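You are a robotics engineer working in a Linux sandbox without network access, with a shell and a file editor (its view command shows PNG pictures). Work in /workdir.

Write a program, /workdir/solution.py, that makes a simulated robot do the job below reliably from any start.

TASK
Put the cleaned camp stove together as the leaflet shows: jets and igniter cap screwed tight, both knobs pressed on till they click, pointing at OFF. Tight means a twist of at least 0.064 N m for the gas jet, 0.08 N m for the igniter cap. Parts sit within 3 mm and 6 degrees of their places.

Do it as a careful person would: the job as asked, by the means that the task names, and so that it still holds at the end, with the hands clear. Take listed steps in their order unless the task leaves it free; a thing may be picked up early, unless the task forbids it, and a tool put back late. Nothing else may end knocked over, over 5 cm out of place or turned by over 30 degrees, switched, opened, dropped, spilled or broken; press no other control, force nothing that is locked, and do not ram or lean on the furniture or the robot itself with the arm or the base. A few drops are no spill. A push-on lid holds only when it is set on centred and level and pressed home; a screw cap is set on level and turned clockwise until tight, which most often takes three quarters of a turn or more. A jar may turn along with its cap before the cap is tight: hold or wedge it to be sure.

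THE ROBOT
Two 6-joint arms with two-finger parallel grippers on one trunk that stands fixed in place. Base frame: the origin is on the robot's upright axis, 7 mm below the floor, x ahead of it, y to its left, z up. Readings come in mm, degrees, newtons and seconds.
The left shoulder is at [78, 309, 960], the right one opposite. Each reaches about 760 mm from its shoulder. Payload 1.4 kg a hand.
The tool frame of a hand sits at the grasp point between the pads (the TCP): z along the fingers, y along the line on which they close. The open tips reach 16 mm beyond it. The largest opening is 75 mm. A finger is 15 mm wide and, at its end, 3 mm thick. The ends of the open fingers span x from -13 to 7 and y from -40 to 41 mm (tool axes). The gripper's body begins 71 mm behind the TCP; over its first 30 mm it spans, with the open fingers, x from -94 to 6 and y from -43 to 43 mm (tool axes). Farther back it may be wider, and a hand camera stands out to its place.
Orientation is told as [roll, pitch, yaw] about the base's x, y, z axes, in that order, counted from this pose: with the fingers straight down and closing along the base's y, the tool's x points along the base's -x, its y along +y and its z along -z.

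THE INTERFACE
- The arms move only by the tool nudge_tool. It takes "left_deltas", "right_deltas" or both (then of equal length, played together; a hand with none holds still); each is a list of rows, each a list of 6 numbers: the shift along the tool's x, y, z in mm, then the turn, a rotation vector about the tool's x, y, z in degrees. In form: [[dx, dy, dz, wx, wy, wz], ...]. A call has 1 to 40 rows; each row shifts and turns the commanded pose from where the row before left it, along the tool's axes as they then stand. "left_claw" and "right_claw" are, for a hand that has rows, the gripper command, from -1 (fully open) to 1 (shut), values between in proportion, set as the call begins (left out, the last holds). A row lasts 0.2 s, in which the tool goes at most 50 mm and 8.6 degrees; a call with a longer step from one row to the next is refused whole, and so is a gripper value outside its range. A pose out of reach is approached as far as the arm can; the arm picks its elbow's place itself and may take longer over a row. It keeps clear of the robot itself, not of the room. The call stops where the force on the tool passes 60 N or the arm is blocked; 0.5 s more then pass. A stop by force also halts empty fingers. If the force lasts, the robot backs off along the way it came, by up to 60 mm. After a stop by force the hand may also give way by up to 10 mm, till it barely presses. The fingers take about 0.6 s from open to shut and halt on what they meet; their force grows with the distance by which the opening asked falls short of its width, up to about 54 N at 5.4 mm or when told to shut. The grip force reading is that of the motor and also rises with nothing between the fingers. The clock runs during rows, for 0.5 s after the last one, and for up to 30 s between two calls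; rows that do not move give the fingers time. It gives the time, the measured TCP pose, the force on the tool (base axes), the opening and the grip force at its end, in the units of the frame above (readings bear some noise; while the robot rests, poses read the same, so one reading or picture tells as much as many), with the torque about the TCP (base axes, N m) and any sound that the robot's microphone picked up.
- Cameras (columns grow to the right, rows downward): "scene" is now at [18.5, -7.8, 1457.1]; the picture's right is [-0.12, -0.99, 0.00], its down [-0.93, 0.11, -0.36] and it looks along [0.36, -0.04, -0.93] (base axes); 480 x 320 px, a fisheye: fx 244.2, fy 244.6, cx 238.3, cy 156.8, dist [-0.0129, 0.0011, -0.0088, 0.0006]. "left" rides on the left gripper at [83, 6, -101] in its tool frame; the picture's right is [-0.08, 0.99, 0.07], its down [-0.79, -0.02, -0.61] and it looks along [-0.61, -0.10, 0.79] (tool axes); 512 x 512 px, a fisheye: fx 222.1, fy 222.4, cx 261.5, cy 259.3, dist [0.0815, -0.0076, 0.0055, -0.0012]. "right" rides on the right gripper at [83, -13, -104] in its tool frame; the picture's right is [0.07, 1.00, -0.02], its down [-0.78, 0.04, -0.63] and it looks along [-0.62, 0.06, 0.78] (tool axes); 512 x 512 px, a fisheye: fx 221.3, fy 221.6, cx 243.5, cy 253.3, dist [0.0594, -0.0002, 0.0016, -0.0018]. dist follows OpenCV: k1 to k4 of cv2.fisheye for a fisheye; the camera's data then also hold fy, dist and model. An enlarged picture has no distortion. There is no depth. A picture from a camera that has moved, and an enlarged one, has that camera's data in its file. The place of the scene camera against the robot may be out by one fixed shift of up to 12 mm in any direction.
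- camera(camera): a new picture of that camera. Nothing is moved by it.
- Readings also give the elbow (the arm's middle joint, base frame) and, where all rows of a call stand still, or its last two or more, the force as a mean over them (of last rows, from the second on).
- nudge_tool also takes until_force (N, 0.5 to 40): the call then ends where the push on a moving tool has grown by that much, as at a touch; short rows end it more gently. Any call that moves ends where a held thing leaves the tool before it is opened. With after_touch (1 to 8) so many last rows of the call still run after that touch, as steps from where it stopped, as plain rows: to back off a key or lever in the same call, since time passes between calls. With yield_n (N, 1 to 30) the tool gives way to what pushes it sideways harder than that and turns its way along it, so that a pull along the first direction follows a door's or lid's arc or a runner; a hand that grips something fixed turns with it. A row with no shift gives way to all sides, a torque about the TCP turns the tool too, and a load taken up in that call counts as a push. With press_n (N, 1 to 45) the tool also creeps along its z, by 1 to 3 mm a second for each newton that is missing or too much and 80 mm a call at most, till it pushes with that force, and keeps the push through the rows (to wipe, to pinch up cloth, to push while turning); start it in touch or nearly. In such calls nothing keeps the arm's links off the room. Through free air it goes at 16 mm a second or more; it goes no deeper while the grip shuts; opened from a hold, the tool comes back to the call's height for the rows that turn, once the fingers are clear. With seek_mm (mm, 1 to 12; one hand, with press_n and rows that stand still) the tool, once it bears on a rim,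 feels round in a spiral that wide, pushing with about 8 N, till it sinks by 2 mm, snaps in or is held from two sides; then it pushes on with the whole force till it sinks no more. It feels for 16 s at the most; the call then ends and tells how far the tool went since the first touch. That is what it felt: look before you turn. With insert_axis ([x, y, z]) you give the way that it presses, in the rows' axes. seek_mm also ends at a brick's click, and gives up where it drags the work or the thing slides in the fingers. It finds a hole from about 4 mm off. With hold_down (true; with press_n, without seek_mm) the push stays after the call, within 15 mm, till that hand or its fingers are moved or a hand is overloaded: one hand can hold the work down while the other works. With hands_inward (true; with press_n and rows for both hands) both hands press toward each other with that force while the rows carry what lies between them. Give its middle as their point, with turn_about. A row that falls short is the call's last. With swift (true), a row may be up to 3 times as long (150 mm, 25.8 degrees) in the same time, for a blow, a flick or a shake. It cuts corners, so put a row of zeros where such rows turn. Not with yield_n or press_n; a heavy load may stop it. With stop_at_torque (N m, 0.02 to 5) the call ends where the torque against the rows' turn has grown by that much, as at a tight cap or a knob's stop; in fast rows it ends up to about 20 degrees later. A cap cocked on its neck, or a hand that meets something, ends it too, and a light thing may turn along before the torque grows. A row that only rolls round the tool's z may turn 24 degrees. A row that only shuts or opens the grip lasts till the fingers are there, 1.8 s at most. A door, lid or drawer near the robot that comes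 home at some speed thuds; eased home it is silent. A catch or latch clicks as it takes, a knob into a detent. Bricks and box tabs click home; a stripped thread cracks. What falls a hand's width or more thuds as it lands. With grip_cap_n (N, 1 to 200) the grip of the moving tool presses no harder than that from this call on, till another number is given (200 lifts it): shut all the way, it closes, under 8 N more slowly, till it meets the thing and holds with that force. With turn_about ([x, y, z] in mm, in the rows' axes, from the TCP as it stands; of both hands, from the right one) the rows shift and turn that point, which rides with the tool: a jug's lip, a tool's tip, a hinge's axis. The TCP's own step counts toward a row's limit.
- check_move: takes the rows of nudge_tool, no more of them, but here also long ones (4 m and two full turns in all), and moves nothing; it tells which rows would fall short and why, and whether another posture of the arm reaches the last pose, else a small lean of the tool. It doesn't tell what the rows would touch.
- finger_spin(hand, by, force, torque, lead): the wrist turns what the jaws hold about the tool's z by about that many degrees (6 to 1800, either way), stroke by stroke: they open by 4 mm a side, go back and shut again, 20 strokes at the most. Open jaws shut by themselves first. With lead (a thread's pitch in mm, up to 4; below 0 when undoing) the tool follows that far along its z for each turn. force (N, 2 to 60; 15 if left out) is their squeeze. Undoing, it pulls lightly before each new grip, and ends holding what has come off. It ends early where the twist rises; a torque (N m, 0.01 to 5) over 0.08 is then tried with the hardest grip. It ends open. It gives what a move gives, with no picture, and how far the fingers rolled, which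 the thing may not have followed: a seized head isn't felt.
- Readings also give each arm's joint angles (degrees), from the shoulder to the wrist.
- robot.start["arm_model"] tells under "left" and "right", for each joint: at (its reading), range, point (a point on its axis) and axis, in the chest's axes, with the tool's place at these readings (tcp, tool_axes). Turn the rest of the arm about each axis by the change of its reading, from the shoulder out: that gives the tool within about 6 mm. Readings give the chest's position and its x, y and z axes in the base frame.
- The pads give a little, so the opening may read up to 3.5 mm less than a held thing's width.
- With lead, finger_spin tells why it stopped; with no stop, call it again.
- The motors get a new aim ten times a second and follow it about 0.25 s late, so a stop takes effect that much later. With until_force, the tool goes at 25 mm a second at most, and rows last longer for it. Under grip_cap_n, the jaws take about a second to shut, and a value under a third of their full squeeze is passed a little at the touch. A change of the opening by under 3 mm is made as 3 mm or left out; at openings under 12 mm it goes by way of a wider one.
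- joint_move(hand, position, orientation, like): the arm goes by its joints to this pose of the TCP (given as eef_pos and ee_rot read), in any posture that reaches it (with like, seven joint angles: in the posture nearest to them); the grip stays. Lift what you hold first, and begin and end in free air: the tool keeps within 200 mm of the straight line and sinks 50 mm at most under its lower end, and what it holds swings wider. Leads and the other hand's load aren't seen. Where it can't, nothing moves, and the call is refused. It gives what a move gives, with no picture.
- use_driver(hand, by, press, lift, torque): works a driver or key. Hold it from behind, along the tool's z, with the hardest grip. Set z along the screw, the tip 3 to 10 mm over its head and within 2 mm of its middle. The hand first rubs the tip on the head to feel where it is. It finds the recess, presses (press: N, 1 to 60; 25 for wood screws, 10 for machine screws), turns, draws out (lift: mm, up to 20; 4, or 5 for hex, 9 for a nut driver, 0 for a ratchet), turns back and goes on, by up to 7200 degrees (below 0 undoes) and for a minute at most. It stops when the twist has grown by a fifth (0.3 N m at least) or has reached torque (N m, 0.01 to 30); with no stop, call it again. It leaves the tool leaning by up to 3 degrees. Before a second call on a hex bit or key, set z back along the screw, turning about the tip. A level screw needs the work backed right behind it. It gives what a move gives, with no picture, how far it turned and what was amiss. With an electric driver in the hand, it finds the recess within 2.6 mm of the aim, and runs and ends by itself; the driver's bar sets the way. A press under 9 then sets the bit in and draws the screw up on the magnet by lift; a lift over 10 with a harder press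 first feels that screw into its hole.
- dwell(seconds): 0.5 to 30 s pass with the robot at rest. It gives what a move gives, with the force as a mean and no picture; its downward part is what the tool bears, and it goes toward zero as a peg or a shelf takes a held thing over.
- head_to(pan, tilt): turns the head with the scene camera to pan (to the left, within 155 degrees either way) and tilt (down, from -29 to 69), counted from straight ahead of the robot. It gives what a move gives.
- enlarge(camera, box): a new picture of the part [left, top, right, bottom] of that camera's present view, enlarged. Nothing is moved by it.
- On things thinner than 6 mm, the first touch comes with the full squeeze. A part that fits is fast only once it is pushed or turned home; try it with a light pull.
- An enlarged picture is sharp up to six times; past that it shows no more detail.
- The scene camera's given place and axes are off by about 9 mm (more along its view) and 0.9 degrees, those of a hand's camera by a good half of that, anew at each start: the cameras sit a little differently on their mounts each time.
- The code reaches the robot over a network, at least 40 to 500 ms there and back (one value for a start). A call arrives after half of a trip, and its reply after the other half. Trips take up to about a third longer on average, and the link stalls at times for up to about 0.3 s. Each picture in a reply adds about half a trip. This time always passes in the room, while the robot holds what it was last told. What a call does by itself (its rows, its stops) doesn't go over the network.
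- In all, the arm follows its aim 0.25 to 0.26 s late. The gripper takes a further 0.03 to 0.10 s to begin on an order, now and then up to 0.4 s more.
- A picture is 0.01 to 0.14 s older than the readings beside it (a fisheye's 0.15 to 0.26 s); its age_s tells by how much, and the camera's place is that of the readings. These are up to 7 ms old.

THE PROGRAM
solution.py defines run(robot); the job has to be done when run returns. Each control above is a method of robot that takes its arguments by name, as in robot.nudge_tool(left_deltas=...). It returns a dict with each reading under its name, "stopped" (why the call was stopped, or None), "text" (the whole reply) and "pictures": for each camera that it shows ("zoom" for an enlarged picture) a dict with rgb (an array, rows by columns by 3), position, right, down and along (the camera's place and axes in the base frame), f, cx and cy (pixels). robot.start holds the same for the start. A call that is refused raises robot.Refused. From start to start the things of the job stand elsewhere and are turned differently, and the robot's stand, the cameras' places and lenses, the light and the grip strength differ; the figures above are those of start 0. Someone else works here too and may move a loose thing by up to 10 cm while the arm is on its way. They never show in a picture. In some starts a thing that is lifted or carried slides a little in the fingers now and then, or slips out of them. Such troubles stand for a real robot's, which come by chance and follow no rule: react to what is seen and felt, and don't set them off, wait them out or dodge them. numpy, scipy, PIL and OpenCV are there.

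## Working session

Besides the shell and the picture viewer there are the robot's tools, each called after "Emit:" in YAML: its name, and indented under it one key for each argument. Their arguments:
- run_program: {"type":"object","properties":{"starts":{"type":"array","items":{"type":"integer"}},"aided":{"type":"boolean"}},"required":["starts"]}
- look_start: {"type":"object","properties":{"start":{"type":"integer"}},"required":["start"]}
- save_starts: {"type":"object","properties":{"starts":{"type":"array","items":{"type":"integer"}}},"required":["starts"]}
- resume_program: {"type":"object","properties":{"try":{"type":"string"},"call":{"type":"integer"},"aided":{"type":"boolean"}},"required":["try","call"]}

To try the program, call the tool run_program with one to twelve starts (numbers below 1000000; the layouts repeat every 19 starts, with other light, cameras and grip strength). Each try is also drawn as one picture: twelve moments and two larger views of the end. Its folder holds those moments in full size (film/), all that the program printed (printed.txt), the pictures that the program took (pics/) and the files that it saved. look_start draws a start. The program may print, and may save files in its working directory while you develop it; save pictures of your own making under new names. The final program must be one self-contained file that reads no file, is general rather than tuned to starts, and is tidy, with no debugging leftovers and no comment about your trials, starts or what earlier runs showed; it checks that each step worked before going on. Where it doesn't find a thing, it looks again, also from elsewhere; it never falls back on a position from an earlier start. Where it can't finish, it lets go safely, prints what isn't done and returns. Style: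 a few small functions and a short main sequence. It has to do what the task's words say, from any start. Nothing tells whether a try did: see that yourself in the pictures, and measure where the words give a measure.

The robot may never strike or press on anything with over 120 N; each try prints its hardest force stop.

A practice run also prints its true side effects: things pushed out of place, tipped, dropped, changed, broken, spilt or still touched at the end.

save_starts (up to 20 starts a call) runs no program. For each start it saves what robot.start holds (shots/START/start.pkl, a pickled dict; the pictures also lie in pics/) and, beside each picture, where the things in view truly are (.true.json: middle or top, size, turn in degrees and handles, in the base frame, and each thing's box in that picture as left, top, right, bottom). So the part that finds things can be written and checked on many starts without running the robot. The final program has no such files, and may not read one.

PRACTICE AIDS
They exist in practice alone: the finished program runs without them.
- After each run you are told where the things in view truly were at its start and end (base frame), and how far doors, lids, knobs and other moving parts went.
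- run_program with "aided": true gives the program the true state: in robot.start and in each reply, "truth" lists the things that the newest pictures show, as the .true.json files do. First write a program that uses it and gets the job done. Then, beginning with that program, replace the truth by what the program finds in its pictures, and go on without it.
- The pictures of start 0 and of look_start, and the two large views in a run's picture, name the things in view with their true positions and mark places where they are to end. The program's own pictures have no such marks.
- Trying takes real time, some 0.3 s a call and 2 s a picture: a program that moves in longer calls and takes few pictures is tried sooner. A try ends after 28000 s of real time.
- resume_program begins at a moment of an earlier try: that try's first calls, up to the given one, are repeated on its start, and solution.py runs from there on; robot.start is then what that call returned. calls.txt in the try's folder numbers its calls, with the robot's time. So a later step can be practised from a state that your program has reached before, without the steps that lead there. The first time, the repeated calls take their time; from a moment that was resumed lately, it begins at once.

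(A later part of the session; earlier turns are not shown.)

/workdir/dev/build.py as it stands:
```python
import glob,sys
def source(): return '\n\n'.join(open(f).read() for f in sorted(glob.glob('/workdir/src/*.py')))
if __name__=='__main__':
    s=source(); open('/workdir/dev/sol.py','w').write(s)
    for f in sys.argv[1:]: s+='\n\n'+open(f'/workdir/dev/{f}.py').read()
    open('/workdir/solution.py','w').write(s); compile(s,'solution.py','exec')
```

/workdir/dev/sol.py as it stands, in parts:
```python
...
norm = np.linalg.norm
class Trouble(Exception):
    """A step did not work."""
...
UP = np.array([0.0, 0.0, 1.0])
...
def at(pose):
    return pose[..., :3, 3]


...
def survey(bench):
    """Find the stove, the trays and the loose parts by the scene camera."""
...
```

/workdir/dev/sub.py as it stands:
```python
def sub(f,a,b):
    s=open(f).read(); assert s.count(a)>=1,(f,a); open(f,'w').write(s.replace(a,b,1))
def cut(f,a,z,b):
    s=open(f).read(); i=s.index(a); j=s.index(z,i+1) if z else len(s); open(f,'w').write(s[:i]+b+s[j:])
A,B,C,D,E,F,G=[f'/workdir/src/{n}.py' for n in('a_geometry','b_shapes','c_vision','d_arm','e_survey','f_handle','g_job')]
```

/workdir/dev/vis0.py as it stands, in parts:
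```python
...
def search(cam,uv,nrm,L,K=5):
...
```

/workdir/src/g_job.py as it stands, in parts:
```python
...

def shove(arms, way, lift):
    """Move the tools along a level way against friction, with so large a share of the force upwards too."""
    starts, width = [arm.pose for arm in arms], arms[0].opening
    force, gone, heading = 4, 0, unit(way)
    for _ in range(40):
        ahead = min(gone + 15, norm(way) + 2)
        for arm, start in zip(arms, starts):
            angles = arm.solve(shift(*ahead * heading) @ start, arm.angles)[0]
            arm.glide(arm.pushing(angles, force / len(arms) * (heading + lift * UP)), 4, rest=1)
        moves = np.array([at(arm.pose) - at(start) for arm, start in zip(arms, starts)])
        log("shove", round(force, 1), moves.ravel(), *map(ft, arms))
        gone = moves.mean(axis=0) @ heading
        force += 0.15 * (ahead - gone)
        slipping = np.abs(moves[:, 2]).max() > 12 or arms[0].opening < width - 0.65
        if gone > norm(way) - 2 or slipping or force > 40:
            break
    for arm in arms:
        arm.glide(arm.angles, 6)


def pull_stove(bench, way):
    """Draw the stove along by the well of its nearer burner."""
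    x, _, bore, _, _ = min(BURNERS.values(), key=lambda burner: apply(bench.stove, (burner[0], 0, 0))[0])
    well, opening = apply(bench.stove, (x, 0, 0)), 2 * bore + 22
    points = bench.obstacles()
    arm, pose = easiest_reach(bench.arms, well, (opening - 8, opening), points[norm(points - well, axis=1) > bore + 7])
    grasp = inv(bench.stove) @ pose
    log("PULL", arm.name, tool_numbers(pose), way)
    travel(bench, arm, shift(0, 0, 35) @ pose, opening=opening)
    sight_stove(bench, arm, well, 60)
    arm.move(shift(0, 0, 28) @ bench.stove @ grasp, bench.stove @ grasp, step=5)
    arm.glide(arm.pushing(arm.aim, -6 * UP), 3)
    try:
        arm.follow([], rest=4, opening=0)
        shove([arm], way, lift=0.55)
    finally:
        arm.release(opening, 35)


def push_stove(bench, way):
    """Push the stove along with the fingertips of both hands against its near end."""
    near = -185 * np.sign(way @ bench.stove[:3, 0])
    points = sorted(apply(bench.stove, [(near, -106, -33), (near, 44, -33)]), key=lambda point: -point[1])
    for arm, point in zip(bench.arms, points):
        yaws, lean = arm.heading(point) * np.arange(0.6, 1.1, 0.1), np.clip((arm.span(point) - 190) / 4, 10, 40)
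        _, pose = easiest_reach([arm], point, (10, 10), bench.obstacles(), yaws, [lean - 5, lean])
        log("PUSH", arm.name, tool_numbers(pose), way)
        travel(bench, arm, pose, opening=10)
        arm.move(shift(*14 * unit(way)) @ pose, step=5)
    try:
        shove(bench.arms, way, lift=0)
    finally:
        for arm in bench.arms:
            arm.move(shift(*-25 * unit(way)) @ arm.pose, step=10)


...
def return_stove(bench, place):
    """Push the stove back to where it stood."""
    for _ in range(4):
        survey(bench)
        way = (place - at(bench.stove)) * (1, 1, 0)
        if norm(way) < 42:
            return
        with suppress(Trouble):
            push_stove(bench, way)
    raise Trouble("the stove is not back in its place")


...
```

View /tmp/m.png

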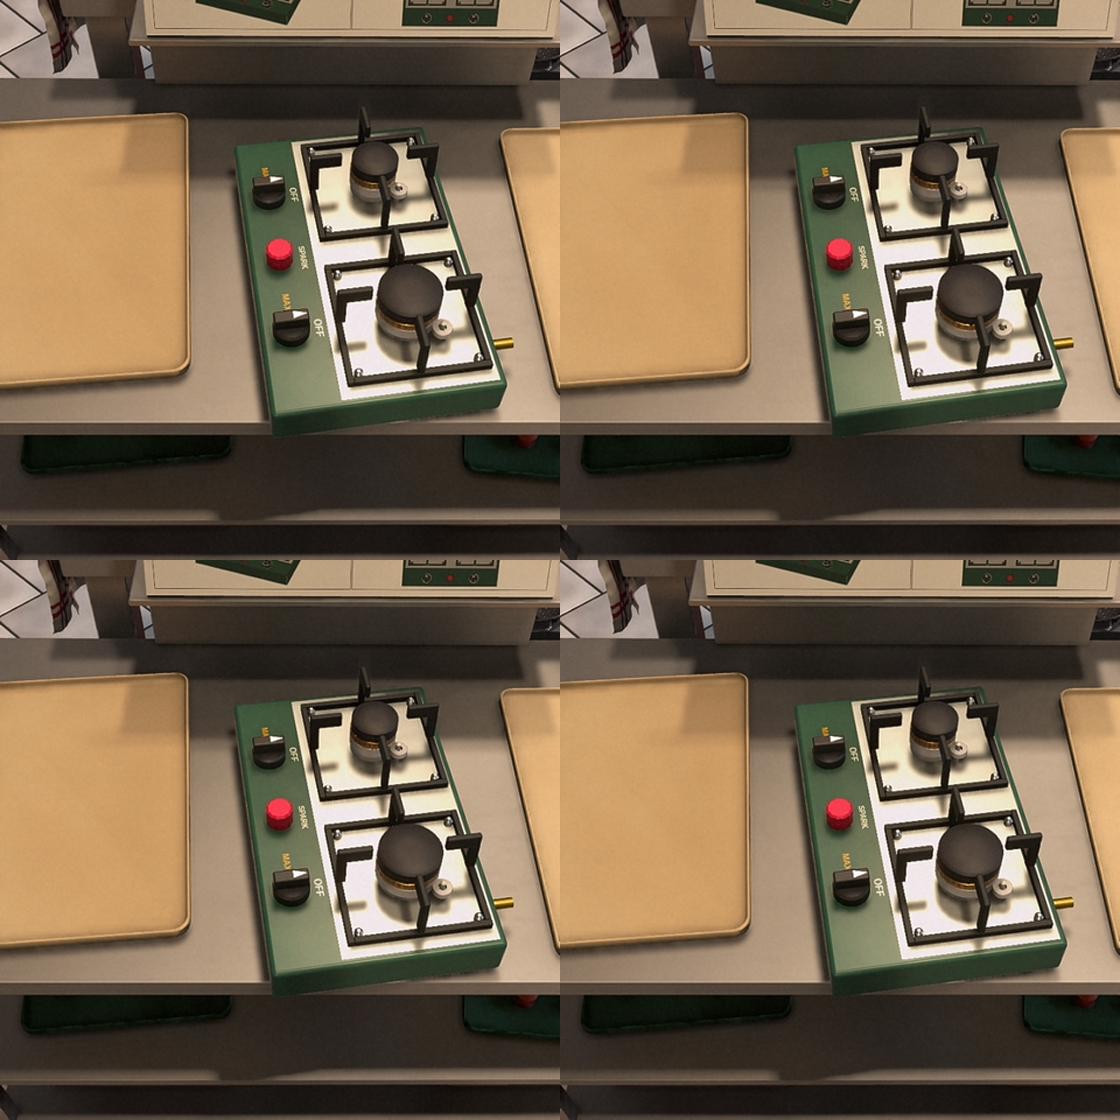

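```bash
cd /workdir && PYTHONPATH=dev python3 - <<'EOF'
from sub import *
sub(G,'''def shove(arms, way, lift):
    """Move the tools along a level way against friction, with so large a share of the force upwards too."""
    starts, width = [arm.pose for arm in arms], arms[0].opening
''','''def shove(arms, way, upward=0, least_opening=-np.inf):
    """Move the tools along a level way against friction, with a share of the force upward too, unless they slip."""
    starts = [arm.pose for arm in arms]
''')
sub(G,'(heading + lift * UP)','(heading + upward * UP)')
sub(G,'arms[0].opening < width - 0.65','arms[0].opening < least_opening')
sub(G,'shove([arm], way, lift=0.55)','shove([arm], way, upward=0.55, least_opening=arm.opening - 0.65)')
sub(G,'shove(bench.arms, way, lift=0)','shove(bench.arms, way)')
sub(G,'''    for _ in range(4):
        survey(bench)
        way = (place - at(bench.stove)) * (1, 1, 0)
        if norm(way) < 42:
            return
        with suppress(Trouble):
            push_stove(bench, way)
    raise Trouble("the stove is not back in its place")
''','''    for tries_left in reversed(range(6)):
        survey(bench)
        way = (place - at(bench.stove)) * (1, 1, 0)
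        if norm(way) < 40:
            return
        if not tries_left:
            raise Trouble("the stove is not back in its place")
        with suppress(Trouble):
            push_stove(bench, way)
''')
EOF
for s in 133 135 136 137 138 140 142 144 147 148 149 151; do echo -n "$s: "; grep head_to runs/043_start$s/calls.txt | awk '{printf "%s(%ds) ",$1,$2}'; echo -n " jm: "; grep joint_move runs/043_start$s/calls.txt | awk '{printf "%s ",$1}'; echo; done
python3 dev/build.py x_dev x_a
```

```text
133: 5(6s) 60(128s) 753(1430s)  jm: 1 2 
135: 5(6s) 65(126s) 136(228s) 461(736s) 900(1496s) 935(1554s) 972(1614s) 1007(1671s)  jm: 1 2 457 
136: 4(4s) 558(984s) 598(1039s)  jm: 1 2 
137: 5(8s) 61(132s) 462(976s) 764(1551s) 808(1623s)  jm: 1 2 
138: 5(6s) 585(1069s)  jm: 1 2 
140: 5(6s) 577(984s) 608(1018s)  jm: 1 2 
142: 5(6s) 57(116s) 671(1401s)  jm: 1 2 
144: 3(3s) 284(585s) 582(1065s)  jm: 1 2 
147: 5(7s) 589(1186s)  jm: 1 2 
148: 5(6s) 61(131s) 492(943s) 506(955s) 855(1617s) 886(1674s)  jm: 1 2 
149: 4(5s) 228(532s) 801(1603s)  jm: 1 2 137 144 156 164 171 188 195 209 281 289 
151: 5(6s) 666(1265s)  jm: 1 2 
```

Emit:
run_program:
  starts: [135,149,154,173,192,167,186,143,162,168,152,170]
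  aided: true

```text
start 135: the program ran to its end; ended at 1773 s after 1096 calls; force stops 0; side effects: none; picture: runs/044_start135/film.png
truly, at the start (base frame, mm): camp stove middle [641.0, -65.0, 781.0], turned -162.0 degrees; small burner head middle [584.0, 240.0, 759.0], turned 65.0 degrees; small flame ring middle [514.0, 200.0, 759.0], turned -112.0 degrees; small burner cap middle [504.0, 296.0, 756.0], turned -90.0 degrees; pan support middle [717.0, 229.0, 775.0], turned 98.0 degrees; large burner head middle [558.0, -351.0, 759.0], turned -29.0 degrees; large flame ring middle [479.0, -447.0, 759.0], turned 29.0 degrees; large burner cap middle [480.0, -373.0, 756.0], turned -5.0 degrees; pan support middle [696.0, -362.0, 775.0], turned -85.0 degrees; gas knob middle [518.0, 134.0, 762.0], turned -89.0 degrees; gas jet middle [542.0, -277.0, 756.0], turned -20.0 degrees; gas knob middle [479.0, -265.0, 762.0], turned -165.0 degrees; igniter cap middle [552.0, 295.0, 758.0], turned -57.0 degrees; beige parts tray middle [609.0, -364.0, 750.0], turned -88.0 degrees
truly, at the end (base frame, mm): camp stove middle [617.0, -65.0, 781.0], turned -174.0 degrees; small burner head middle [697.0, -80.0, 804.0], turned -173.0 degrees; small flame ring middle [701.0, -75.0, 818.0], turned -180.0 degrees; small burner cap middle [702.0, -76.0, 831.0], turned -120.0 degrees; pan support middle [538.0, -91.0, 820.0], turned 6.0 degrees; large burner head middle [535.0, -96.0, 804.0], turned -175.0 degrees; large flame ring middle [537.0, -92.0, 818.0], turned 103.0 degrees; large burner cap middle [537.0, -92.0, 831.0], turned 35.0 degrees; pan support middle [700.0, -74.0, 820.0], turned -84.0 degrees; gas knob middle [689.0,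 31.0, 807.0], turned -174.0 degrees; gas knob middle [526.0, 14.0, 807.0], turned -173.0 degrees; igniter cap middle [608.0, 22.0, 803.0], turned -95.0 degrees; beige parts tray middle [609.0, -364.0, 750.0], turned -88.0 degrees

start 149: the program ran to its end; ended at 1338 s after 667 calls; force stops 0; side effects: none; picture: runs/044_start149/film.png
truly, at the start (base frame, mm): camp stove middle [552.0, 35.0, 795.0], turned -86.0 degrees; small burner head middle [497.0, 351.0, 773.0], turned -16.0 degrees; small flame ring middle [397.0, 403.0, 773.0], turned -179.0 degrees; small burner cap middle [430.0, 327.0, 770.0], turned -163.0 degrees; pan support middle [629.0, 310.0, 789.0], turned -101.0 degrees; large burner head middle [528.0, -290.0, 773.0], turned 101.0 degrees; large flame ring middle [465.0, -371.0, 773.0], turned -96.0 degrees; large burner cap middle [453.0, -286.0, 770.0], turned -163.0 degrees; pan support middle [643.0, -234.0, 789.0], turned 20.0 degrees; gas knob middle [423.0, 265.0, 776.0], turned 96.0 degrees; gas knob middle [465.0, -204.0, 776.0], turned -142.0 degrees; igniter cap middle [477.0, 426.0, 772.0], turned -4.0 degrees; beige parts tray middle [540.0, 345.0, 764.0], turned -86.0 degrees; beige parts tray middle [584.0, -273.0, 764.0], turned -86.0 degrees
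truly, at the end (base frame, mm): camp stove middle [552.0, 35.0, 795.0], turned -86.0 degrees; small burner head middle [569.0, 114.0, 818.0], turned -86.0 degrees; small flame ring middle [564.0, 118.0, 832.0], turned 150.0 degrees; small burner cap middle [564.0, 118.0, 845.0], turned -174.0 degrees; pan support middle [565.0, 118.0, 834.0], turned -86.0 degrees; large burner head middle [580.0, -49.0, 818.0], turned -86.0 degrees; large flame ring middle [576.0, -46.0, 832.0], turned -25.0 degrees; large burner cap middle [575.0, -46.0, 845.0], turned -145.0 degrees; pan support middle [576.0, -45.0, 834.0], turned 4.0 degrees; gas knob middle [458.0, 110.0, 821.0], turned -86.0 degrees; gas knob middle [470.0, -53.0, 821.0], turned -85.0 degrees; igniter cap middle [464.0, 29.0, 817.0], turned -13.0 degrees; beige parts tray middle [540.0, 345.0, 764.0], turned -86.0 degrees; beige parts tray middle [584.0, -273.0, 764.0], turned -86.0 degrees

start 154: the program ran to its end; ended at 1556 s after 888 calls; force stops 0; side effects: none; picture: runs/044_start154/film.png
truly, at the start (base frame, mm): camp stove middle [641.0, -65.0, 781.0], turned -162.0 degrees; small burner head middle [584.0, 240.0, 759.0], turned 65.0 degrees; small flame ring middle [514.0, 200.0, 759.0], turned -112.0 degrees; small burner cap middle [504.0, 296.0, 756.0], turned -90.0 degrees; pan support middle [717.0, 229.0, 775.0], turned 98.0 degrees; large burner head middle [558.0, -351.0, 759.0], turned -29.0 degrees; large flame ring middle [479.0, -447.0, 759.0], turned 29.0 degrees; large burner cap middle [480.0, -373.0, 756.0], turned -5.0 degrees; pan support middle [696.0, -362.0, 775.0], turned -85.0 degrees; gas knob middle [518.0, 134.0, 762.0], turned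 -89.0 degrees; gas jet middle [542.0, -277.0, 756.0], turned -20.0 degrees; gas knob middle [479.0, -265.0, 762.0], turned -165.0 degrees; igniter cap middle [552.0, 295.0, 758.0], turned -57.0 degrees; beige parts tray middle [609.0, -364.0, 750.0], turned -88.0 degrees
truly, at the end (base frame, mm): camp stove middle [643.0, -55.0, 781.0], turned -161.0 degrees; small burner head middle [723.0, -51.0, 804.0], turned -161.0 degrees; small flame ring middle [726.0, -46.0, 818.0], turned -165.0 degrees; small burner cap middle [727.0, -46.0, 831.0], turned 165.0 degrees; pan support middle [570.0, -100.0, 820.0], turned 19.0 degrees; large burner head middle [569.0, -104.0, 804.0], turned -160.0 degrees; large flame ring middle [570.0, -100.0, 818.0], turned 108.0 degrees; large burner cap middle [570.0, -100.0, 831.0], turned 33.0 degrees; pan support middle [725.0, -46.0, 820.0], turned -71.0 degrees; gas knob middle [691.0, 54.0, 807.0], turned -161.0 degrees; gas knob middle [536.0, 0.0, 807.0], turned -159.0 degrees; igniter cap middle [614.0, 27.0, 803.0], turned -69.0 degrees; beige parts tray middle [609.0, -364.0, 750.0], turned -88.0 degrees

start 173: the program ran to its end; ended at 1814 s after 897 calls; force stops 0; side effects: none; picture: runs/044_start173/film.png
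truly, at the start (base frame, mm): camp stove middle [641.0, -65.0, 781.0], turned -162.0 degrees; small burner head middle [584.0, 240.0, 759.0], turned 65.0 degrees; small flame ring middle [514.0, 200.0, 759.0], turned -112.0 degrees; small burner cap middle [504.0, 296.0, 756.0], turned -90.0 degrees; pan support middle [717.0, 229.0, 775.0], turned 98.0 degrees; large burner head middle [558.0, -351.0, 759.0], turned -29.0 degrees; large flame ring middle [479.0, -447.0, 759.0], turned 29.0 degrees; large burner cap middle [480.0, -373.0, 756.0], turned -5.0 degrees; pan support middle [696.0, -362.0, 775.0], turned -85.0 degrees; gas knob middle [518.0, 134.0, 762.0], turned -89.0 degrees; gas jet middle [542.0, -277.0, 756.0], turned -20.0 degrees; gas knob middle [479.0, -265.0, 762.0], turned -165.0 degrees; igniter cap middle [552.0, 295.0, 758.0], turned -57.0 degrees; beige parts tray middle [609.0, -364.0, 750.0], turned -88.0 degrees
truly, at the end (base frame, mm): camp stove middle [641.0, -61.0, 781.0], turned -163.0 degrees; small burner head middle [721.0, -59.0, 804.0], turned -163.0 degrees; small flame ring middle [723.0, -54.0, 818.0], turned 161.0 degrees; small burner cap middle [722.0, -55.0, 831.0], turned -179.0 degrees; pan support middle [567.0, -103.0, 820.0], turned 17.0 degrees; large burner head middle [565.0, -107.0, 804.0], turned -163.0 degrees; large flame ring middle [567.0, -103.0, 818.0], turned 36.0 degrees; large burner cap middle [566.0, -103.0, 831.0], turned 31.0 degrees; pan support middle [723.0, -54.0, 820.0], turned -73.0 degrees; gas knob middle [693.0, 46.0, 807.0], turned -162.0 degrees; gas knob middle [536.0, -2.0, 807.0], turned -163.0 degrees; igniter cap middle [615.0, 22.0, 803.0], turned -73.0 degrees; beige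 parts tray middle [609.0, -364.0, 750.0], turned -88.0 degrees

start 192: the program ran to its end; ended at 1398 s after 859 calls; force stops 0; side effects: none; picture: runs/044_start192/film.png
truly, at the start (base frame, mm): camp stove middle [641.0, -65.0, 781.0], turned -162.0 degrees; small burner head middle [584.0, 240.0, 759.0], turned 65.0 degrees; small flame ring middle [514.0, 200.0, 759.0], turned -112.0 degrees; small burner cap middle [504.0, 296.0, 756.0], turned -90.0 degrees; pan support middle [717.0, 229.0, 775.0], turned 98.0 degrees; large burner head middle [558.0, -351.0, 759.0], turned -29.0 degrees; large flame ring middle [479.0, -447.0, 759.0], turned 29.0 degrees; large burner cap middle [480.0, -373.0, 756.0], turned -5.0 degrees; pan support middle [696.0, -362.0, 775.0], turned -85.0 degrees; gas knob middle [518.0, 134.0, 762.0], turned -89.0 degrees; gas jet middle [542.0, -277.0, 756.0], turned -20.0 degrees; gas knob middle [479.0, -265.0, 762.0], turned -165.0 degrees; igniter cap middle [552.0, 295.0, 758.0], turned -57.0 degrees
truly, at the end (base frame, mm): camp stove middle [644.0, -60.0, 781.0], turned -164.0 degrees; small burner head middle [725.0, -60.0, 804.0], turned -164.0 degrees; small flame ring middle [727.0, -55.0, 818.0], turned -169.0 degrees; small burner cap middle [727.0, -54.0, 831.0], turned 169.0 degrees; pan support middle [569.0, -99.0, 820.0], turned 16.0 degrees; large burner head middle [567.0, -104.0, 804.0], turned -164.0 degrees; large flame ring middle [569.0, -100.0, 818.0], turned 103.0 degrees; large burner cap middle [568.0, -100.0, 831.0], turned 29.0 degrees; pan support middle [727.0, -55.0, 820.0], turned -74.0 degrees; gas knob middle [699.0, 47.0, 807.0], turned -164.0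 degrees; gas knob middle [541.0, 2.0, 807.0], turned -164.0 degrees; igniter cap middle [620.0, 24.0, 803.0], turned -76.0 degrees; beige parts tray middle [609.0, -364.0, 750.0], turned -88.0 degrees

start 167: the program ran to its end; ended at 1801 s after 937 calls; force stops 0; side effects: none; picture: runs/044_start167/film.png
truly, at the start (base frame, mm): camp stove middle [613.0, -76.0, 781.0], turned -177.0 degrees; small burner head middle [548.0, 233.0, 758.0], turned 50.0 degrees; small flame ring middle [462.0, 311.0, 759.0], turned 96.0 degrees; small burner cap middle [488.0, 199.0, 756.0], turned 91.0 degrees; pan support middle [688.0, 232.0, 775.0], turned -161.0 degrees; large burner head middle [526.0, -345.0, 758.0], turned -129.0 degrees; large flame ring middle [431.0, -343.0, 759.0], turned -172.0 degrees; large burner cap middle [460.0, -415.0, 756.0], turned -52.0 degrees; pan support middle [650.0, -343.0, 775.0], turned -108.0 degrees; gas knob middle [492.0, 131.0, 761.0], turned 49.0 degrees; gas jet middle [512.0, -288.0, 756.0], turned 105.0 degrees; gas knob middle [432.0, -275.0, 761.0], turned -113.0 degrees; igniter cap middle [580.0, 289.0, 758.0], turned -100.0 degrees
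truly, at the end (base frame, mm): camp stove middle [615.0, -81.0, 781.0], turned 173.0 degrees; small burner head middle [689.0, -113.0, 803.0], turned 173.0 degrees; small flame ring middle [693.0, -110.0, 818.0], turned 60.0 degrees; small burner cap middle [694.0, -109.0, 831.0], turned 48.0 degrees; pan support middle [531.0, -89.0, 820.0], turned 173.0 degrees; large burner head middle [527.0, -92.0, 803.0], turned 174.0 degrees; large flame ring middle [530.0, -90.0, 818.0], turned -137.0 degrees; large burner cap middle [530.0, -90.0, 831.0], turned -11.0 degrees; pan support middle [693.0, -109.0, 820.0], turned -97.0 degrees; gas knob middle [707.0, -5.0, 807.0], turned 171.0 degrees; gas knob middle [544.0, 15.0, 807.0], turned 173.0 degrees; igniter cap middle [626.0, 5.0, 803.0], turned -134.0 degrees; beige parts tray middle [574.0, -358.0, 750.0], turned -93.0 degrees

start 186: the program ran to its end; ended at 1439 s after 914 calls; force stops 0; side effects: none; picture: runs/044_start186/film.png
truly, at the start (base frame, mm): camp stove middle [613.0, -76.0, 781.0], turned -177.0 degrees; small burner head middle [548.0, 233.0, 758.0], turned 50.0 degrees; small flame ring middle [462.0, 311.0, 759.0], turned 96.0 degrees; small burner cap middle [488.0, 199.0, 756.0], turned 91.0 degrees; pan support middle [688.0, 232.0, 775.0], turned -161.0 degrees; large burner head middle [526.0, -345.0, 758.0], turned -129.0 degrees; large flame ring middle [431.0, -343.0, 759.0], turned -172.0 degrees; large burner cap middle [460.0, -415.0, 756.0], turned -52.0 degrees; pan support middle [650.0, -343.0, 775.0], turned -108.0 degrees; gas knob middle [492.0, 130.0, 761.0], turned 49.0 degrees; gas jet middle [512.0, -288.0, 756.0], turned 105.0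 degrees; gas knob middle [432.0, -275.0, 761.0], turned -113.0 degrees; igniter cap middle [581.0, 289.0, 758.0], turned -100.0 degrees
truly, at the end (base frame, mm): camp stove middle [617.0, -80.0, 781.0], turned 177.0 degrees; small burner head middle [692.0, -106.0, 803.0], turned 178.0 degrees; small flame ring middle [696.0, -103.0, 818.0], turned 48.0 degrees; small burner cap middle [696.0, -103.0, 831.0], turned 31.0 degrees; pan support middle [533.0, -94.0, 820.0], turned 177.0 degrees; large burner head middle [530.0, -97.0, 803.0], turned 177.0 degrees; large flame ring middle [533.0, -95.0, 818.0], turned -136.0 degrees; large burner cap middle [533.0, -95.0, 831.0], turned -12.0 degrees; pan support middle [697.0, -102.0, 820.0], turned -93.0 degrees; gas knob middle [703.0, 3.0, 807.0], turned 178.0 degrees; gas knob middle [539.0, 12.0, 807.0], turned 178.0 degrees; igniter cap middle [621.0, 7.0, 803.0], turned -130.0 degrees; beige parts tray middle [574.0, -358.0, 750.0], turned -93.0 degrees

start 143: the program ran to its end; ended at 1515 s after 901 calls; force stops 0; side effects: none; picture: runs/044_start143/film.png
truly, at the start (base frame, mm): camp stove middle [624.0, -59.0, 793.0], turned 1.0 degrees; small burner head middle [514.0, 254.0, 771.0], turned -8.0 degrees; small flame ring middle [432.0, 335.0, 771.0], turned 110.0 degrees; small burner cap middle [451.0, 270.0, 768.0], turned 175.0 degrees; pan support middle [650.0, 238.0, 787.0], turned -117.0 degrees; large burner head middle [572.0, -327.0, 771.0], turned -2.0 degrees; large flame ring middle [485.0, -314.0, 771.0], turned 71.0 degrees; large burner cap middle [496.0, -394.0, 768.0], turned -122.0 degrees; pan support middle [685.0, -337.0, 787.0],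 turned -12.0 degrees; gas jet middle [535.0, 189.0, 768.0], turned 22.0 degrees; gas knob middle [453.0, 175.0, 774.0], turned 49.0 degrees; gas knob middle [470.0, -237.0, 774.0], turned -153.0 degrees; igniter cap middle [515.0, 321.0, 770.0], turned 138.0 degrees; beige parts tray middle [574.0, 255.0, 762.0], turned -92.0 degrees; beige parts tray middle [600.0, -332.0, 762.0], turned -91.0 degrees
truly, at the end (base frame, mm): camp stove middle [627.0, -51.0, 793.0], turned 8.0 degrees; small burner head middle [546.0, -40.0, 816.0], turned 10.0 degrees; small flame ring middle [543.0, -45.0, 830.0], turned 112.0 degrees; small burner cap middle [542.0, -45.0, 843.0], turned 155.0 degrees; pan support middle [543.0, -44.0, 832.0], turned -82.0 degrees; large burner head middle [708.0, -18.0, 816.0], turned 7.0 degrees; large flame ring middle [705.0, -22.0, 830.0], turned 101.0 degrees; large burner cap middle [705.0, -23.0, 843.0], turned -81.0 degrees; pan support middle [705.0, -22.0, 832.0], turned 8.0 degrees; gas knob middle [558.0, -149.0, 819.0], turned 8.0 degrees; gas knob middle [720.0, -126.0, 819.0], turned 7.0 degrees; igniter cap middle [639.0, -137.0, 815.0], turned -175.0 degrees; beige parts tray middle [600.0, -332.0, 762.0], turned -91.0 degrees; beige parts tray middle [574.0, 255.0, 762.0], turned -92.0 degrees

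start 162: the program ran to its end; ended at 1347 s after 779 calls; force stops 0; side effects: none; picture: runs/044_start162/film.png
truly, at the start (base frame, mm): camp stove middle [624.0, -59.0, 793.0], turned 1.0 degrees; small burner head middle [514.0, 254.0, 771.0], turned -8.0 degrees; small flame ring middle [432.0, 335.0, 771.0], turned 110.0 degrees; small burner cap middle [451.0, 270.0, 768.0], turned 175.0 degrees; pan support middle [650.0, 238.0, 787.0], turned -117.0 degrees; large burner head middle [572.0, -327.0, 771.0], turned -2.0 degrees; large flame ring middle [485.0, -314.0, 771.0], turned 71.0 degrees; large burner cap middle [496.0, -394.0, 768.0], turned -122.0 degrees; pan support middle [685.0, -337.0, 787.0], turned -12.0 degrees; gas jet middle [535.0, 189.0, 768.0], turned 22.0 degrees; gas knob middle [453.0, 175.0, 774.0], turned 49.0 degrees; gas knob middle [470.0, -237.0, 774.0], turned -153.0 degrees; igniter cap middle [515.0, 321.0, 770.0], turned 138.0 degrees; beige parts tray middle [574.0, 255.0, 762.0], turned -92.0 degrees; beige parts tray middle [600.0, -332.0, 762.0], turned -91.0 degrees
truly, at the end (base frame, mm): camp stove middle [633.0, -57.0, 793.0], turned 3.0 degrees; small burner head middle [554.0, -39.0, 816.0], turned 3.0 degrees; small flame ring middle [550.0, -43.0, 830.0], turned 105.0 degrees; small burner cap middle [549.0, -44.0, 843.0], turned 150.0 degrees; pan support middle [551.0, -43.0, 832.0], turned -87.0 degrees; large burner head middle [717.0, -31.0, 816.0], turned 3.0 degrees; large flame ring middle [714.0, -34.0, 830.0], turned 94.0 degrees; large burner cap middle [715.0, -33.0, 843.0], turned -87.0 degrees; pan support middle [714.0, -34.0, 832.0], turned 3.0 degrees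; gas knob middle [556.0, -149.0, 819.0], turned 3.0 degrees; gas knob middle [720.0, -140.0, 819.0], turned 3.0 degrees; igniter cap middle [638.0, -144.0, 815.0], turned 133.0 degrees; beige parts tray middle [600.0, -332.0, 762.0], turned -91.0 degrees; beige parts tray middle [574.0, 255.0, 762.0], turned -92.0 degrees

start 168: the program ran to its end; ended at 1164 s after 732 calls; force stops 0; side effects: none; picture: runs/044_start168/film.png
truly, at the start (base frame, mm): camp stove middle [552.0, 35.0, 795.0], turned -86.0 degrees; small burner head middle [497.0, 351.0, 773.0], turned -16.0 degrees; small flame ring middle [397.0, 403.0, 773.0], turned -179.0 degrees; small burner cap middle [430.0, 327.0, 770.0], turned -163.0 degrees; pan support middle [629.0, 310.0, 789.0], turned -101.0 degrees; large burner head middle [528.0, -290.0, 773.0], turned 101.0 degrees; large flame ring middle [465.0, -371.0, 773.0], turned -96.0 degrees; large burner cap middle [453.0, -286.0, 770.0], turned -163.0 degrees; pan support middle [643.0, -234.0, 789.0], turned 20.0 degrees; gas jet middle [490.0, 250.0, 770.0], turned -106.0 degrees; gas knob middle [423.0, 265.0, 776.0], turned 96.0 degrees; gas jet middle [517.0, -174.0, 770.0], turned -35.0 degrees; gas knob middle [465.0, -204.0, 776.0], turned -142.0 degrees; igniter cap middle [477.0, 426.0, 772.0], turned -4.0 degrees; beige parts tray middle [540.0, 345.0, 764.0], turned -86.0 degrees; beige parts tray middle [584.0, -273.0, 764.0], turned -86.0 degrees
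truly, at the end (base frame, mm): camp stove middle [547.0, 36.0, 795.0], turned -87.0 degrees; small burner head middle [566.0, 116.0, 818.0], turned -87.0 degrees; small flame ring middle [561.0, 119.0, 832.0], turned 151.0 degrees; small burner cap middle [561.0, 119.0, 845.0], turned -174.0 degrees; pan support middle [562.0, 120.0, 834.0], turned -88.0 degrees; large burner head middle [573.0, -47.0, 818.0], turned -86.0 degrees; large flame ring middle [570.0, -44.0, 832.0], turned -45.0 degrees; large burner cap middle [571.0, -43.0, 845.0], turned -144.0 degrees; pan support middle [569.0, -45.0, 834.0], turned 3.0 degrees; gas knob middle [456.0, 114.0, 821.0], turned -87.0 degrees; gas knob middle [464.0, -50.0, 821.0], turned -87.0 degrees; igniter cap middle [460.0, 32.0, 817.0], turned -3.0 degrees; beige parts tray middle [540.0, 345.0, 764.0], turned -86.0 degrees; beige parts tray middle [584.0, -273.0, 764.0], turned -86.0 degrees

start 152: the program ran to its end; ended at 1271 s after 809 calls; force stops 0; side effects: none; picture: runs/044_start152/film.png
truly, at the start (base frame, mm): camp stove middle [572.0, -49.0, 795.0], turned 13.0 degrees; small burner head middle [567.0, 199.0, 772.0], turned -14.0 degrees; small flame ring middle [473.0, 224.0, 773.0], turned 39.0 degrees; small burner cap middle [457.0, 306.0, 770.0], turned 98.0 degrees; pan support middle [689.0, 214.0, 789.0], turned 104.0 degrees; large burner head middle [528.0, -342.0, 772.0], turned 40.0 degrees; large flame ring middle [444.0, -347.0, 773.0], turned -77.0 degrees; large burner cap middle [418.0, -458.0, 770.0], turned 165.0 degrees; pan support middle [657.0, -346.0, 789.0], turned -174.0 degrees; gas jet middle [535.0, 154.0, 770.0], turned -117.0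 degrees; gas knob middle [458.0, 129.0, 775.0], turned -42.0 degrees; gas knob middle [419.0, -276.0, 775.0], turned 147.0 degrees; igniter cap middle [532.0, 295.0, 772.0], turned -23.0 degrees; beige parts tray middle [560.0, -370.0, 764.0], turned -92.0 degrees; beige parts tray middle [594.0, 232.0, 764.0], turned -85.0 degrees
truly, at the end (base frame, mm): camp stove middle [532.0, -49.0, 795.0], turned 12.0 degrees; small burner head middle [451.0, -44.0, 817.0], turned 13.0 degrees; small flame ring middle [448.0, -49.0, 832.0], turned -34.0 degrees; small burner cap middle [448.0, -50.0, 845.0], turned 75.0 degrees; pan support middle [448.0, -49.0, 834.0], turned 12.0 degrees; large burner head middle [611.0, -10.0, 817.0], turned 11.0 degrees; large flame ring middle [609.0, -14.0, 832.0], turned -23.0 degrees; large burner cap middle [609.0, -15.0, 845.0], turned -152.0 degrees; pan support middle [609.0, -13.0, 834.0], turned -168.0 degrees; gas knob middle [471.0, -152.0, 820.0], turned 13.0 degrees; gas knob middle [631.0, -117.0, 820.0], turned 12.0 degrees; igniter cap middle [551.0, -135.0, 817.0], turned -23.0 degrees; beige parts tray middle [560.0, -370.0, 764.0], turned -92.0 degrees

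start 170: the program ran to its end; ended at 1428 s after 689 calls; force stops 0; side effects: none; picture: runs/044_start170/film.png
truly, at the start (base frame, mm): camp stove middle [555.0, -57.0, 784.0], turned -88.0 degrees; small burner head middle [491.0, 249.0, 762.0], turned 93.0 degrees; small flame ring middle [436.0, 317.0, 762.0], turned 84.0 degrees; small burner cap middle [442.0, 214.0, 759.0], turned -132.0 degrees; pan support middle [639.0, 222.0, 778.0], turned -73.0 degrees; large burner head middle [518.0, -372.0, 762.0], turned -7.0 degrees; large flame ring middle [431.0, -350.0, 762.0], turned 52.0 degrees; large burner cap middle [465.0, -436.0, 759.0], turned -171.0 degrees; pan support middle [662.0, -363.0, 778.0], turned 76.0 degrees; gas jet middle [517.0, 157.0, 759.0], turned 10.0 degrees; gas knob middle [409.0, 170.0, 765.0], turned 111.0 degrees; gas knob middle [445.0, -271.0, 765.0], turned -53.0 degrees; igniter cap middle [495.0, 348.0, 761.0], turned 24.0 degrees; beige parts tray middle [553.0, 252.0, 753.0], turned -88.0 degrees; beige parts tray middle [574.0, -367.0, 753.0], turned -88.0 degrees
truly, at the end (base frame, mm): camp stove middle [553.0, -57.0, 784.0], turned -88.0 degrees; small burner head middle [574.0, 22.0, 807.0], turned -88.0 degrees; small flame ring middle [570.0, 26.0, 821.0], turned 49.0 degrees; small burner cap middle [571.0, 25.0, 834.0], turned 168.0 degrees; pan support middle [569.0, 26.0, 823.0], turned -89.0 degrees; large burner head middle [577.0, -141.0, 807.0], turned -90.0 degrees; large flame ring middle [573.0, -138.0, 821.0], turned 51.0 degrees; large burner cap middle [573.0, -138.0, 834.0], turned -158.0 degrees; pan support middle [574.0, -138.0, 823.0], turned 92.0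 degrees; gas knob middle [463.0, 23.0, 810.0], turned -89.0 degrees; gas knob middle [468.0, -141.0, 810.0], turned -88.0 degrees; igniter cap middle [466.0, -59.0, 806.0], turned -54.0 degrees; beige parts tray middle [574.0, -367.0, 753.0], turned -88.0 degrees; beige parts tray middle [553.0, 252.0, 753.0], turned -88.0 degrees
```

```bash
cd /workdir; dev/S2 044; dev/T 044; for f in runs/044*/log.txt; do if grep -q PUSH $f; then echo -n "$(basename $(dirname $f)): "; awk '/PUSH right/{n++; printf " | "} n&&/shove/{printf "%s ", $4}' $f | cut -c1-300; fi; done; sed -n '/PUSH right/,$p' runs/044_start135/log.txt | grep shove | sed 's/M \[[^]]*\] lag \[[^]]*\]//g; s/  */ /g' | cut -c1-170
```

```text
== 044_start135 hovers 17 stopovers 4
[707] stopped in row 5 (right hand): the held thing left the tool
[708] TROUBLE stopped in row 5 (right hand): the held thing left the tool
== 044_start143 hovers 22 stopovers 2
[392] TROUBLE the small burner head is not where it was expected
[798] TROUBLE the small gas knob sits badly
== 044_start149 hovers 16 stopovers 2
[101] stopped in row 13 (right hand): the held thing left the tool
[131] stopped in row 3 (right hand): the held thing left the tool
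[554] TROUBLE the large gas knob sits badly
== 044_start152 hovers 19 stopovers 3
[454] TROUBLE the large burner cap is not where it was expected
== 044_start154 hovers 21 stopovers 5
== 044_start162 hovers 17 stopovers 2
== 044_start167 hovers 15 stopovers 5
== 044_start168 hovers 15 stopovers 2
[141] stopped in row 2 (right hand): the held thing left the tool
[155] stopped in row 4 (right hand): the held thing left the tool
[167] stopped in row 4 (right hand): the held thing left the tool
[174] stopped in row 3 (right hand): the held thing left the tool
[186] stopped in row 5 (right hand): the held thing left the tool
[369] stopped in row 4 (right hand): the held thing left the tool
[370] TROUBLE stopped in row 4 (right hand): the held thing left the tool
[422] stopped in row 6 (left hand): the held thing left the tool
[423] TROUBLE stopped in row 6 (left hand): the held thing left the tool
== 044_start170 hovers 20 stopovers 3
== 044_start173 hovers 22 stopovers 5
[477] stopped in row 6 (right hand): the held thing left the tool
[478] TROUBLE stopped in row 6 (right hand): the held thing left the tool
== 044_start186 hovers 18 stopovers 5
== 044_start192 hovers 17 stopovers 5
044_start135 0 0 0 
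044_start143 1 0 0 
044_start149 0 0 0 
044_start152 0 0 -1 
044_start154 -1 0 -1 
044_start162 1 -1 0 
044_start167 0 0 1 
044_start168 0 1 -1 
044_start170 2 0 0 
044_start173 0 -1 0 
044_start186 0 0 0 
044_start192 0 0 0 
044_start135:  | 4 6.1 8.3 10.5 12.7 14.8 17.1 19.2 21.4 23.6 25.8 28.0 30.2 32.3 34.5 
044_start143:  | 4 6.1 8.3 9.8 10.6 11.5 12.3 13.1 13.9 13.8 
044_start154:  | 4 4.9 5.9 6.7 7.4 7.5 7.5 
044_start162:  | 4 6.2 8.4 10.6 12.7 14.9 17.1 19.3 21.5 23.7 21.7 23.8 26.0 24.2 24.6 26.2 
044_start167:  | 4 6.1 8.3 10.5 11.5 12.3 12.7 12.7 13.3 
044_start173:  | 4 5.5 6.6 7.0 6.7 6.1 
044_start186:  | 4 6.1 8.3 9.9 10.9 11.8 12.7 13.1 13.3 
044_start192:  | 4 6.1 7.7 8.8 9.7 10.5 10.6 11.6 12.1 
[1053 t1706] shove 4 [ 1.12 1.47 -0.04 0.97 -1.94 0.7 ] F [-14.2 5.2 12.5] open 9.2 ff 0.0 F [-11.4 -2.6 10.6] open 10.1 ff 0.1
[1055 t1710] shove 6.1 [ 1.52 1.67 0.07 1.2 -2.71 0.83] F [-15.4 4.8 12. ] open 9.2 ff 0.1 F [-14.7 -1.6 11.8] open 10.1 ff 0.1
[1057 t1713] shove 8.3 [ 1.72 1.87 0.47 1.61 -2.8 1.19] F [-16.6 4.9 9.4] open 9.2 ff 0.0 F [-14. -2.5 10.8] open 10.1 ff 0.0
[1059 t1716] shove 10.5 [ 2.22 1.96 0.67 2.22 -2.81 1.76] F [-16.4 3.2 8. ] open 9.0 ff 0.0 F [-14.6 -1.5 5.9] open 10.1 ff 0.0
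[1061 t1720] shove 12.7 [ 2.82 2.16 0.68 2.72 -2.97 2.12] F [-16.6 3. 8.9] open 9.0 ff 0.1 F [-15. -1.2 7.4] open 10.1 ff 0.1
[1063 t1723] shove 14.8 [ 3.22 2.26 0.98 2.8 -3.35 2.22] F [-16.9 2.9 8. ] open 9.0 ff 0.1 F [-15.6 -1.8 8.5] open 10.1 ff 0.0
[1065 t1726] shove 17.1 [ 3.61 2.66 1.08 3.21 -3.45 2.49] F [-17.6 2. 7.7] open 9.0 ff 0.1 F [-15.6 -1. 5.9] open 10.1 ff 0.2
[1067 t1730] shove 19.2 [ 4.01 2.86 1.19 3.8 -3.54 2.79] F [-20.3 2.6 7.4] open 8.7 ff 0.2 F [-17.9 -2.8 7.2] open 10.1 ff 0.2
[1069 t1733] shove 21.4 [ 4.11 2.96 1.29 4.2 -3.66 2.8 ] F [-20.1 1.6 8. ] open 8.7 ff 0.1 F [-21. -3.1 8.4] open 10.1 ff 0.0
[1071 t1736] shove 23.6 [ 4.51 3.06 1.39 4.7 -3.92 2.87] F [-21.1 1.3 7.1] open 8.7 ff 0.0 F [-21.1 -1.9 10.1] open 10.1 ff 0.1
[1073 t1739] shove 25.8 [ 5.32 3.25 1.8 5.11 -3.93 3.13] F [-22.7 2.8 5.7] open 8.5 ff 0.2 F [-21.4 -4.1 9.1] open 10.1 ff 0.1
[1075 t1743] shove 28.0 [ 5.71 3.35 1.9 5.61 -4.2 3.19] F [-23.6 1.9 9. ] open 8.5 ff 0.1 F [-23.4 -4. 8.2] open 10.1 ff 0.1
[1077 t1746] shove 30.2 [ 6.21 3.85 2.01 6.09 -4.38 3.44] F [-25.6 2.8 7. ] open 8.5 ff 0.0 F [-24.5 -3.5 8.7] open 9.9 ff 0.0
[1079 t1749] shove 32.3 [ 6.62 4.05 2.01 6.24 -4.82 3.77] F [-24.9 1.5 6.7] open 8.5 ff 0.0 F [-26.5 -3.1 7.2] open 9.9 ff 0.0
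[1081 t1753] shove 34.5 [ 6.72 4.25 1.81 55.68 7.23 24.7 ] F [-26.6 2.6 7.3] open 8.5 ff 0.1 F [-13.5 -2.5 1. ] open 10.1 ff 0.0
```

```bash
cd /workdir && dev/R 044_start168 85 205 230 2>/dev/null | grep -v "fit#\|stage" | head -70
```

```text
[85 t140] regrip gap [-0.1 -0.1 1.7 -0. 0.2 -0.] true [-0.5 0.1 1.8 -149.] sc [0.66 0.75]
[91 t150] regrip gap [-0.4 0.2 1.2 0.1 0.1 0.] true [-0.5 0.1 1.8 91.] sc [0.66 0.76]
[97 t160] regrip gap [-0.7 0.2 0.8 -0. 0.1 0.] true [-0.5 1.1 0.8 -26.] sc [0.66 0.75]
[102 t167] regrip gap [0.2 -0.1 1. -0. 0.1 -0.] true [-0.5 0.1 0.8 -33.] sc [0.63 0.75]
[108 t178] regrip gap [0.7 -0.5 0.9 -0.1 0.2 0.] true [-0.5 0.1 0.8 -150.] sc [0.66 0.76]
[113 t185] regrip gap [-0.6 0. 0.5 -0.1 0.1 0.] true [-0.5 0.1 0.8 -162.] sc [0.63 0.77]
[119 t195] regrip gap [-0.9 0.3 0. -0. 0.2 0.] true [-0.5 0.1 0.8 80.] sc [0.65 0.77]
[124 t203] regrip gap [0.2 -0.1 0.3 -0.1 0.2 -0.] true [0.5 -0. 0.8 74.] sc [0.64 0.73]
[134 t223] twist [0.05 0.07 0.04 0.03 0.06 0.07] off [2. 0. 0. 1. 2. 3. 3.] 21.5
[137 t225] regrip gap [-0.1 -0.1 0.1 -0.1 0.1 0.] true [0.4 -1. 0.8 9.] sc [0.63 0.73]
[141 t233] TEXT nudge_tool stopped in row 2 (right hand): the held thing left the tool; the commanded pose is now the measured one
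[145 t236] regrip gap [0.3 -0.1 0.1 -0. 0.1 0.] true [-0.5 0.1 -0.2 2.] sc [0.64 0.75]
[149 t244] twist [0.22 0.14] off [-1. 3. 3.] 12.4
[152 t245] regrip gap [-0.3 -0. 0. -0.2 0.3 0.] true [-0.5 0.1 -0.2 2.] sc [0.65 0.74]
[155 t252] TEXT nudge_tool stopped in row 4 (right hand): the held thing left the tool; the commanded pose is now the measured one
[159 t254] regrip gap [-0.3 -0. 0.1 0. -0. -0.] true [0.4 -1. 0.8 13.] sc [0.64 0.66]
[164 t264] regrip gap [0.3 -0.2 0.2 -0. 0.2 0.] true [0.1 0.4 -0.2 2.] sc [0.65 0.76]
[167 t270] TEXT nudge_tool stopped in row 4 (right hand): the held thing left the tool; the commanded pose is now the measured one
[171 t272] regrip gap [-0.8 -0.1 0.2 0. 0.1 0.] true [0. -0.6 0.8 9.] sc [0.65 0.65]
[174 t278] TEXT nudge_tool stopped in row 3 (right hand): the held thing left the tool; the commanded pose is now the measured one
[178 t281] regrip gap [-0.3 0.1 -0. 0.3 0.1 -0.] true [0. -0.6 -0.2 2.] sc [0.63 0.72]
[183 t287] regrip gap [0.3 -0.2 0.1 0.1 0.1 0.] true [0. -0.6 -0.2 2.] sc [0.63 0.74]
[186 t294] TEXT nudge_tool stopped in row 5 (right hand): the held thing left the tool; the commanded pose is now the measured one
[190 t296] regrip gap [-0.7 -0. 0. 0.1 0. -0.] true [0. -0.6 0.8 2.] sc [0.65 0.66]
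[195 t303] regrip gap [0.2 -0.2 0.1 -0. 0.2 0.] true [0. -0.6 -0.2 2.] sc [0.62 0.75]
[199 t311] twist [0.27 0.27] off [-0. 4. 3.] 12.4
[203 t314] LEFT large gas jet gap [-0.9 0.5 -0.2 0.1 0.2 0.] true [0. -0.6 -0.2 2.] sc [0.63 0.71]
[203 t314] STATE 203
[203 t314] PLAN small gas jet left 6.7 6.7 [487. 254. 797. -0. -30. -6.] HOME [558. 121. 848. 0. -30. 2.]
```

```bash
cd /workdir && python3 - <<'EOF'
import glob,re,numpy as np
rows=[]
for f in sorted(glob.glob('runs/04[0-4]*/log.txt')):
    cur=None
    for l in open(f):
        m=re.search(r'PLAN (.*?(?:jet|igniter cap)) (left|right).*HOME \[(.*?)\]',l)
        if m: cur=dict(run=f.split('/')[1],name=m[1],arm=m[2],home=np.array(m[3].split(),float),slips=0,offs=[],free=None,n=0,stroke=''); rows.append(cur)
        elif 'PLAN' in l: cur=None
        if cur is None: continue
        if '] stroke' in l: cur['stroke']=re.sub(r'\s+',' ',l.split('stroke')[1])
        if 'TEXT' in l and 'left the tool' in l and cur['stroke']: cur['slips']+=1
        m=re.search(r'twist.*off \[(.*?)\]',l)
        if m:
            o=np.array(m[1].split(),float)
            if cur['free'] is None: cur['free']=o
            else: cur['offs'].append(o)
        if 'regrip' in l: cur['n']+=1
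print(len(rows),'with slips',sum(r['slips']>0 for r in rows))
for r in rows:
    if r['slips']: print(r['run'],r['name'],r['arm'],'slips',r['slips'],'n',r['n'],re.sub(r'\.\d*','',r['stroke']),r['free'],[o.astype(int).tolist() for o in r['offs'][-2:]])
print('others: peak offs')
for arm in('left','right'):
    pk=[np.mean([o[1:].mean() for o in r['offs']]) for r in rows if r['offs'] and not r['slips'] and 'jet' in r['name'] and r['arm']==arm]
    print(arm,np.percentile(pk,[0,10,50,90,100]).round(1),len(pk))
EOF
```

```text
111 with slips 2
044_start149 large gas jet right slips 2 n 12  13 [569 -35 830 0 -34 84] [565 -25 830 -0 -35 -35 ]  [2. 1. 0. 1. 2. 1. 2.] [[1, 2, 4], [1, 4, 6]]
044_start168 large gas jet right slips 5 n 22  13 [573 -46 845 -0 -34 83] [569 -36 845 -0 -35 -36]  [2. 0. 0. 1. 2. 3. 3.] [[-1, 3, 3], [0, 4, 3]]
others: peak offs
left [-4.  -2.2 -0.2  2.6  4.3] 35
right [-2.7 -1.6  0.8  2.4  5.2] 33
```

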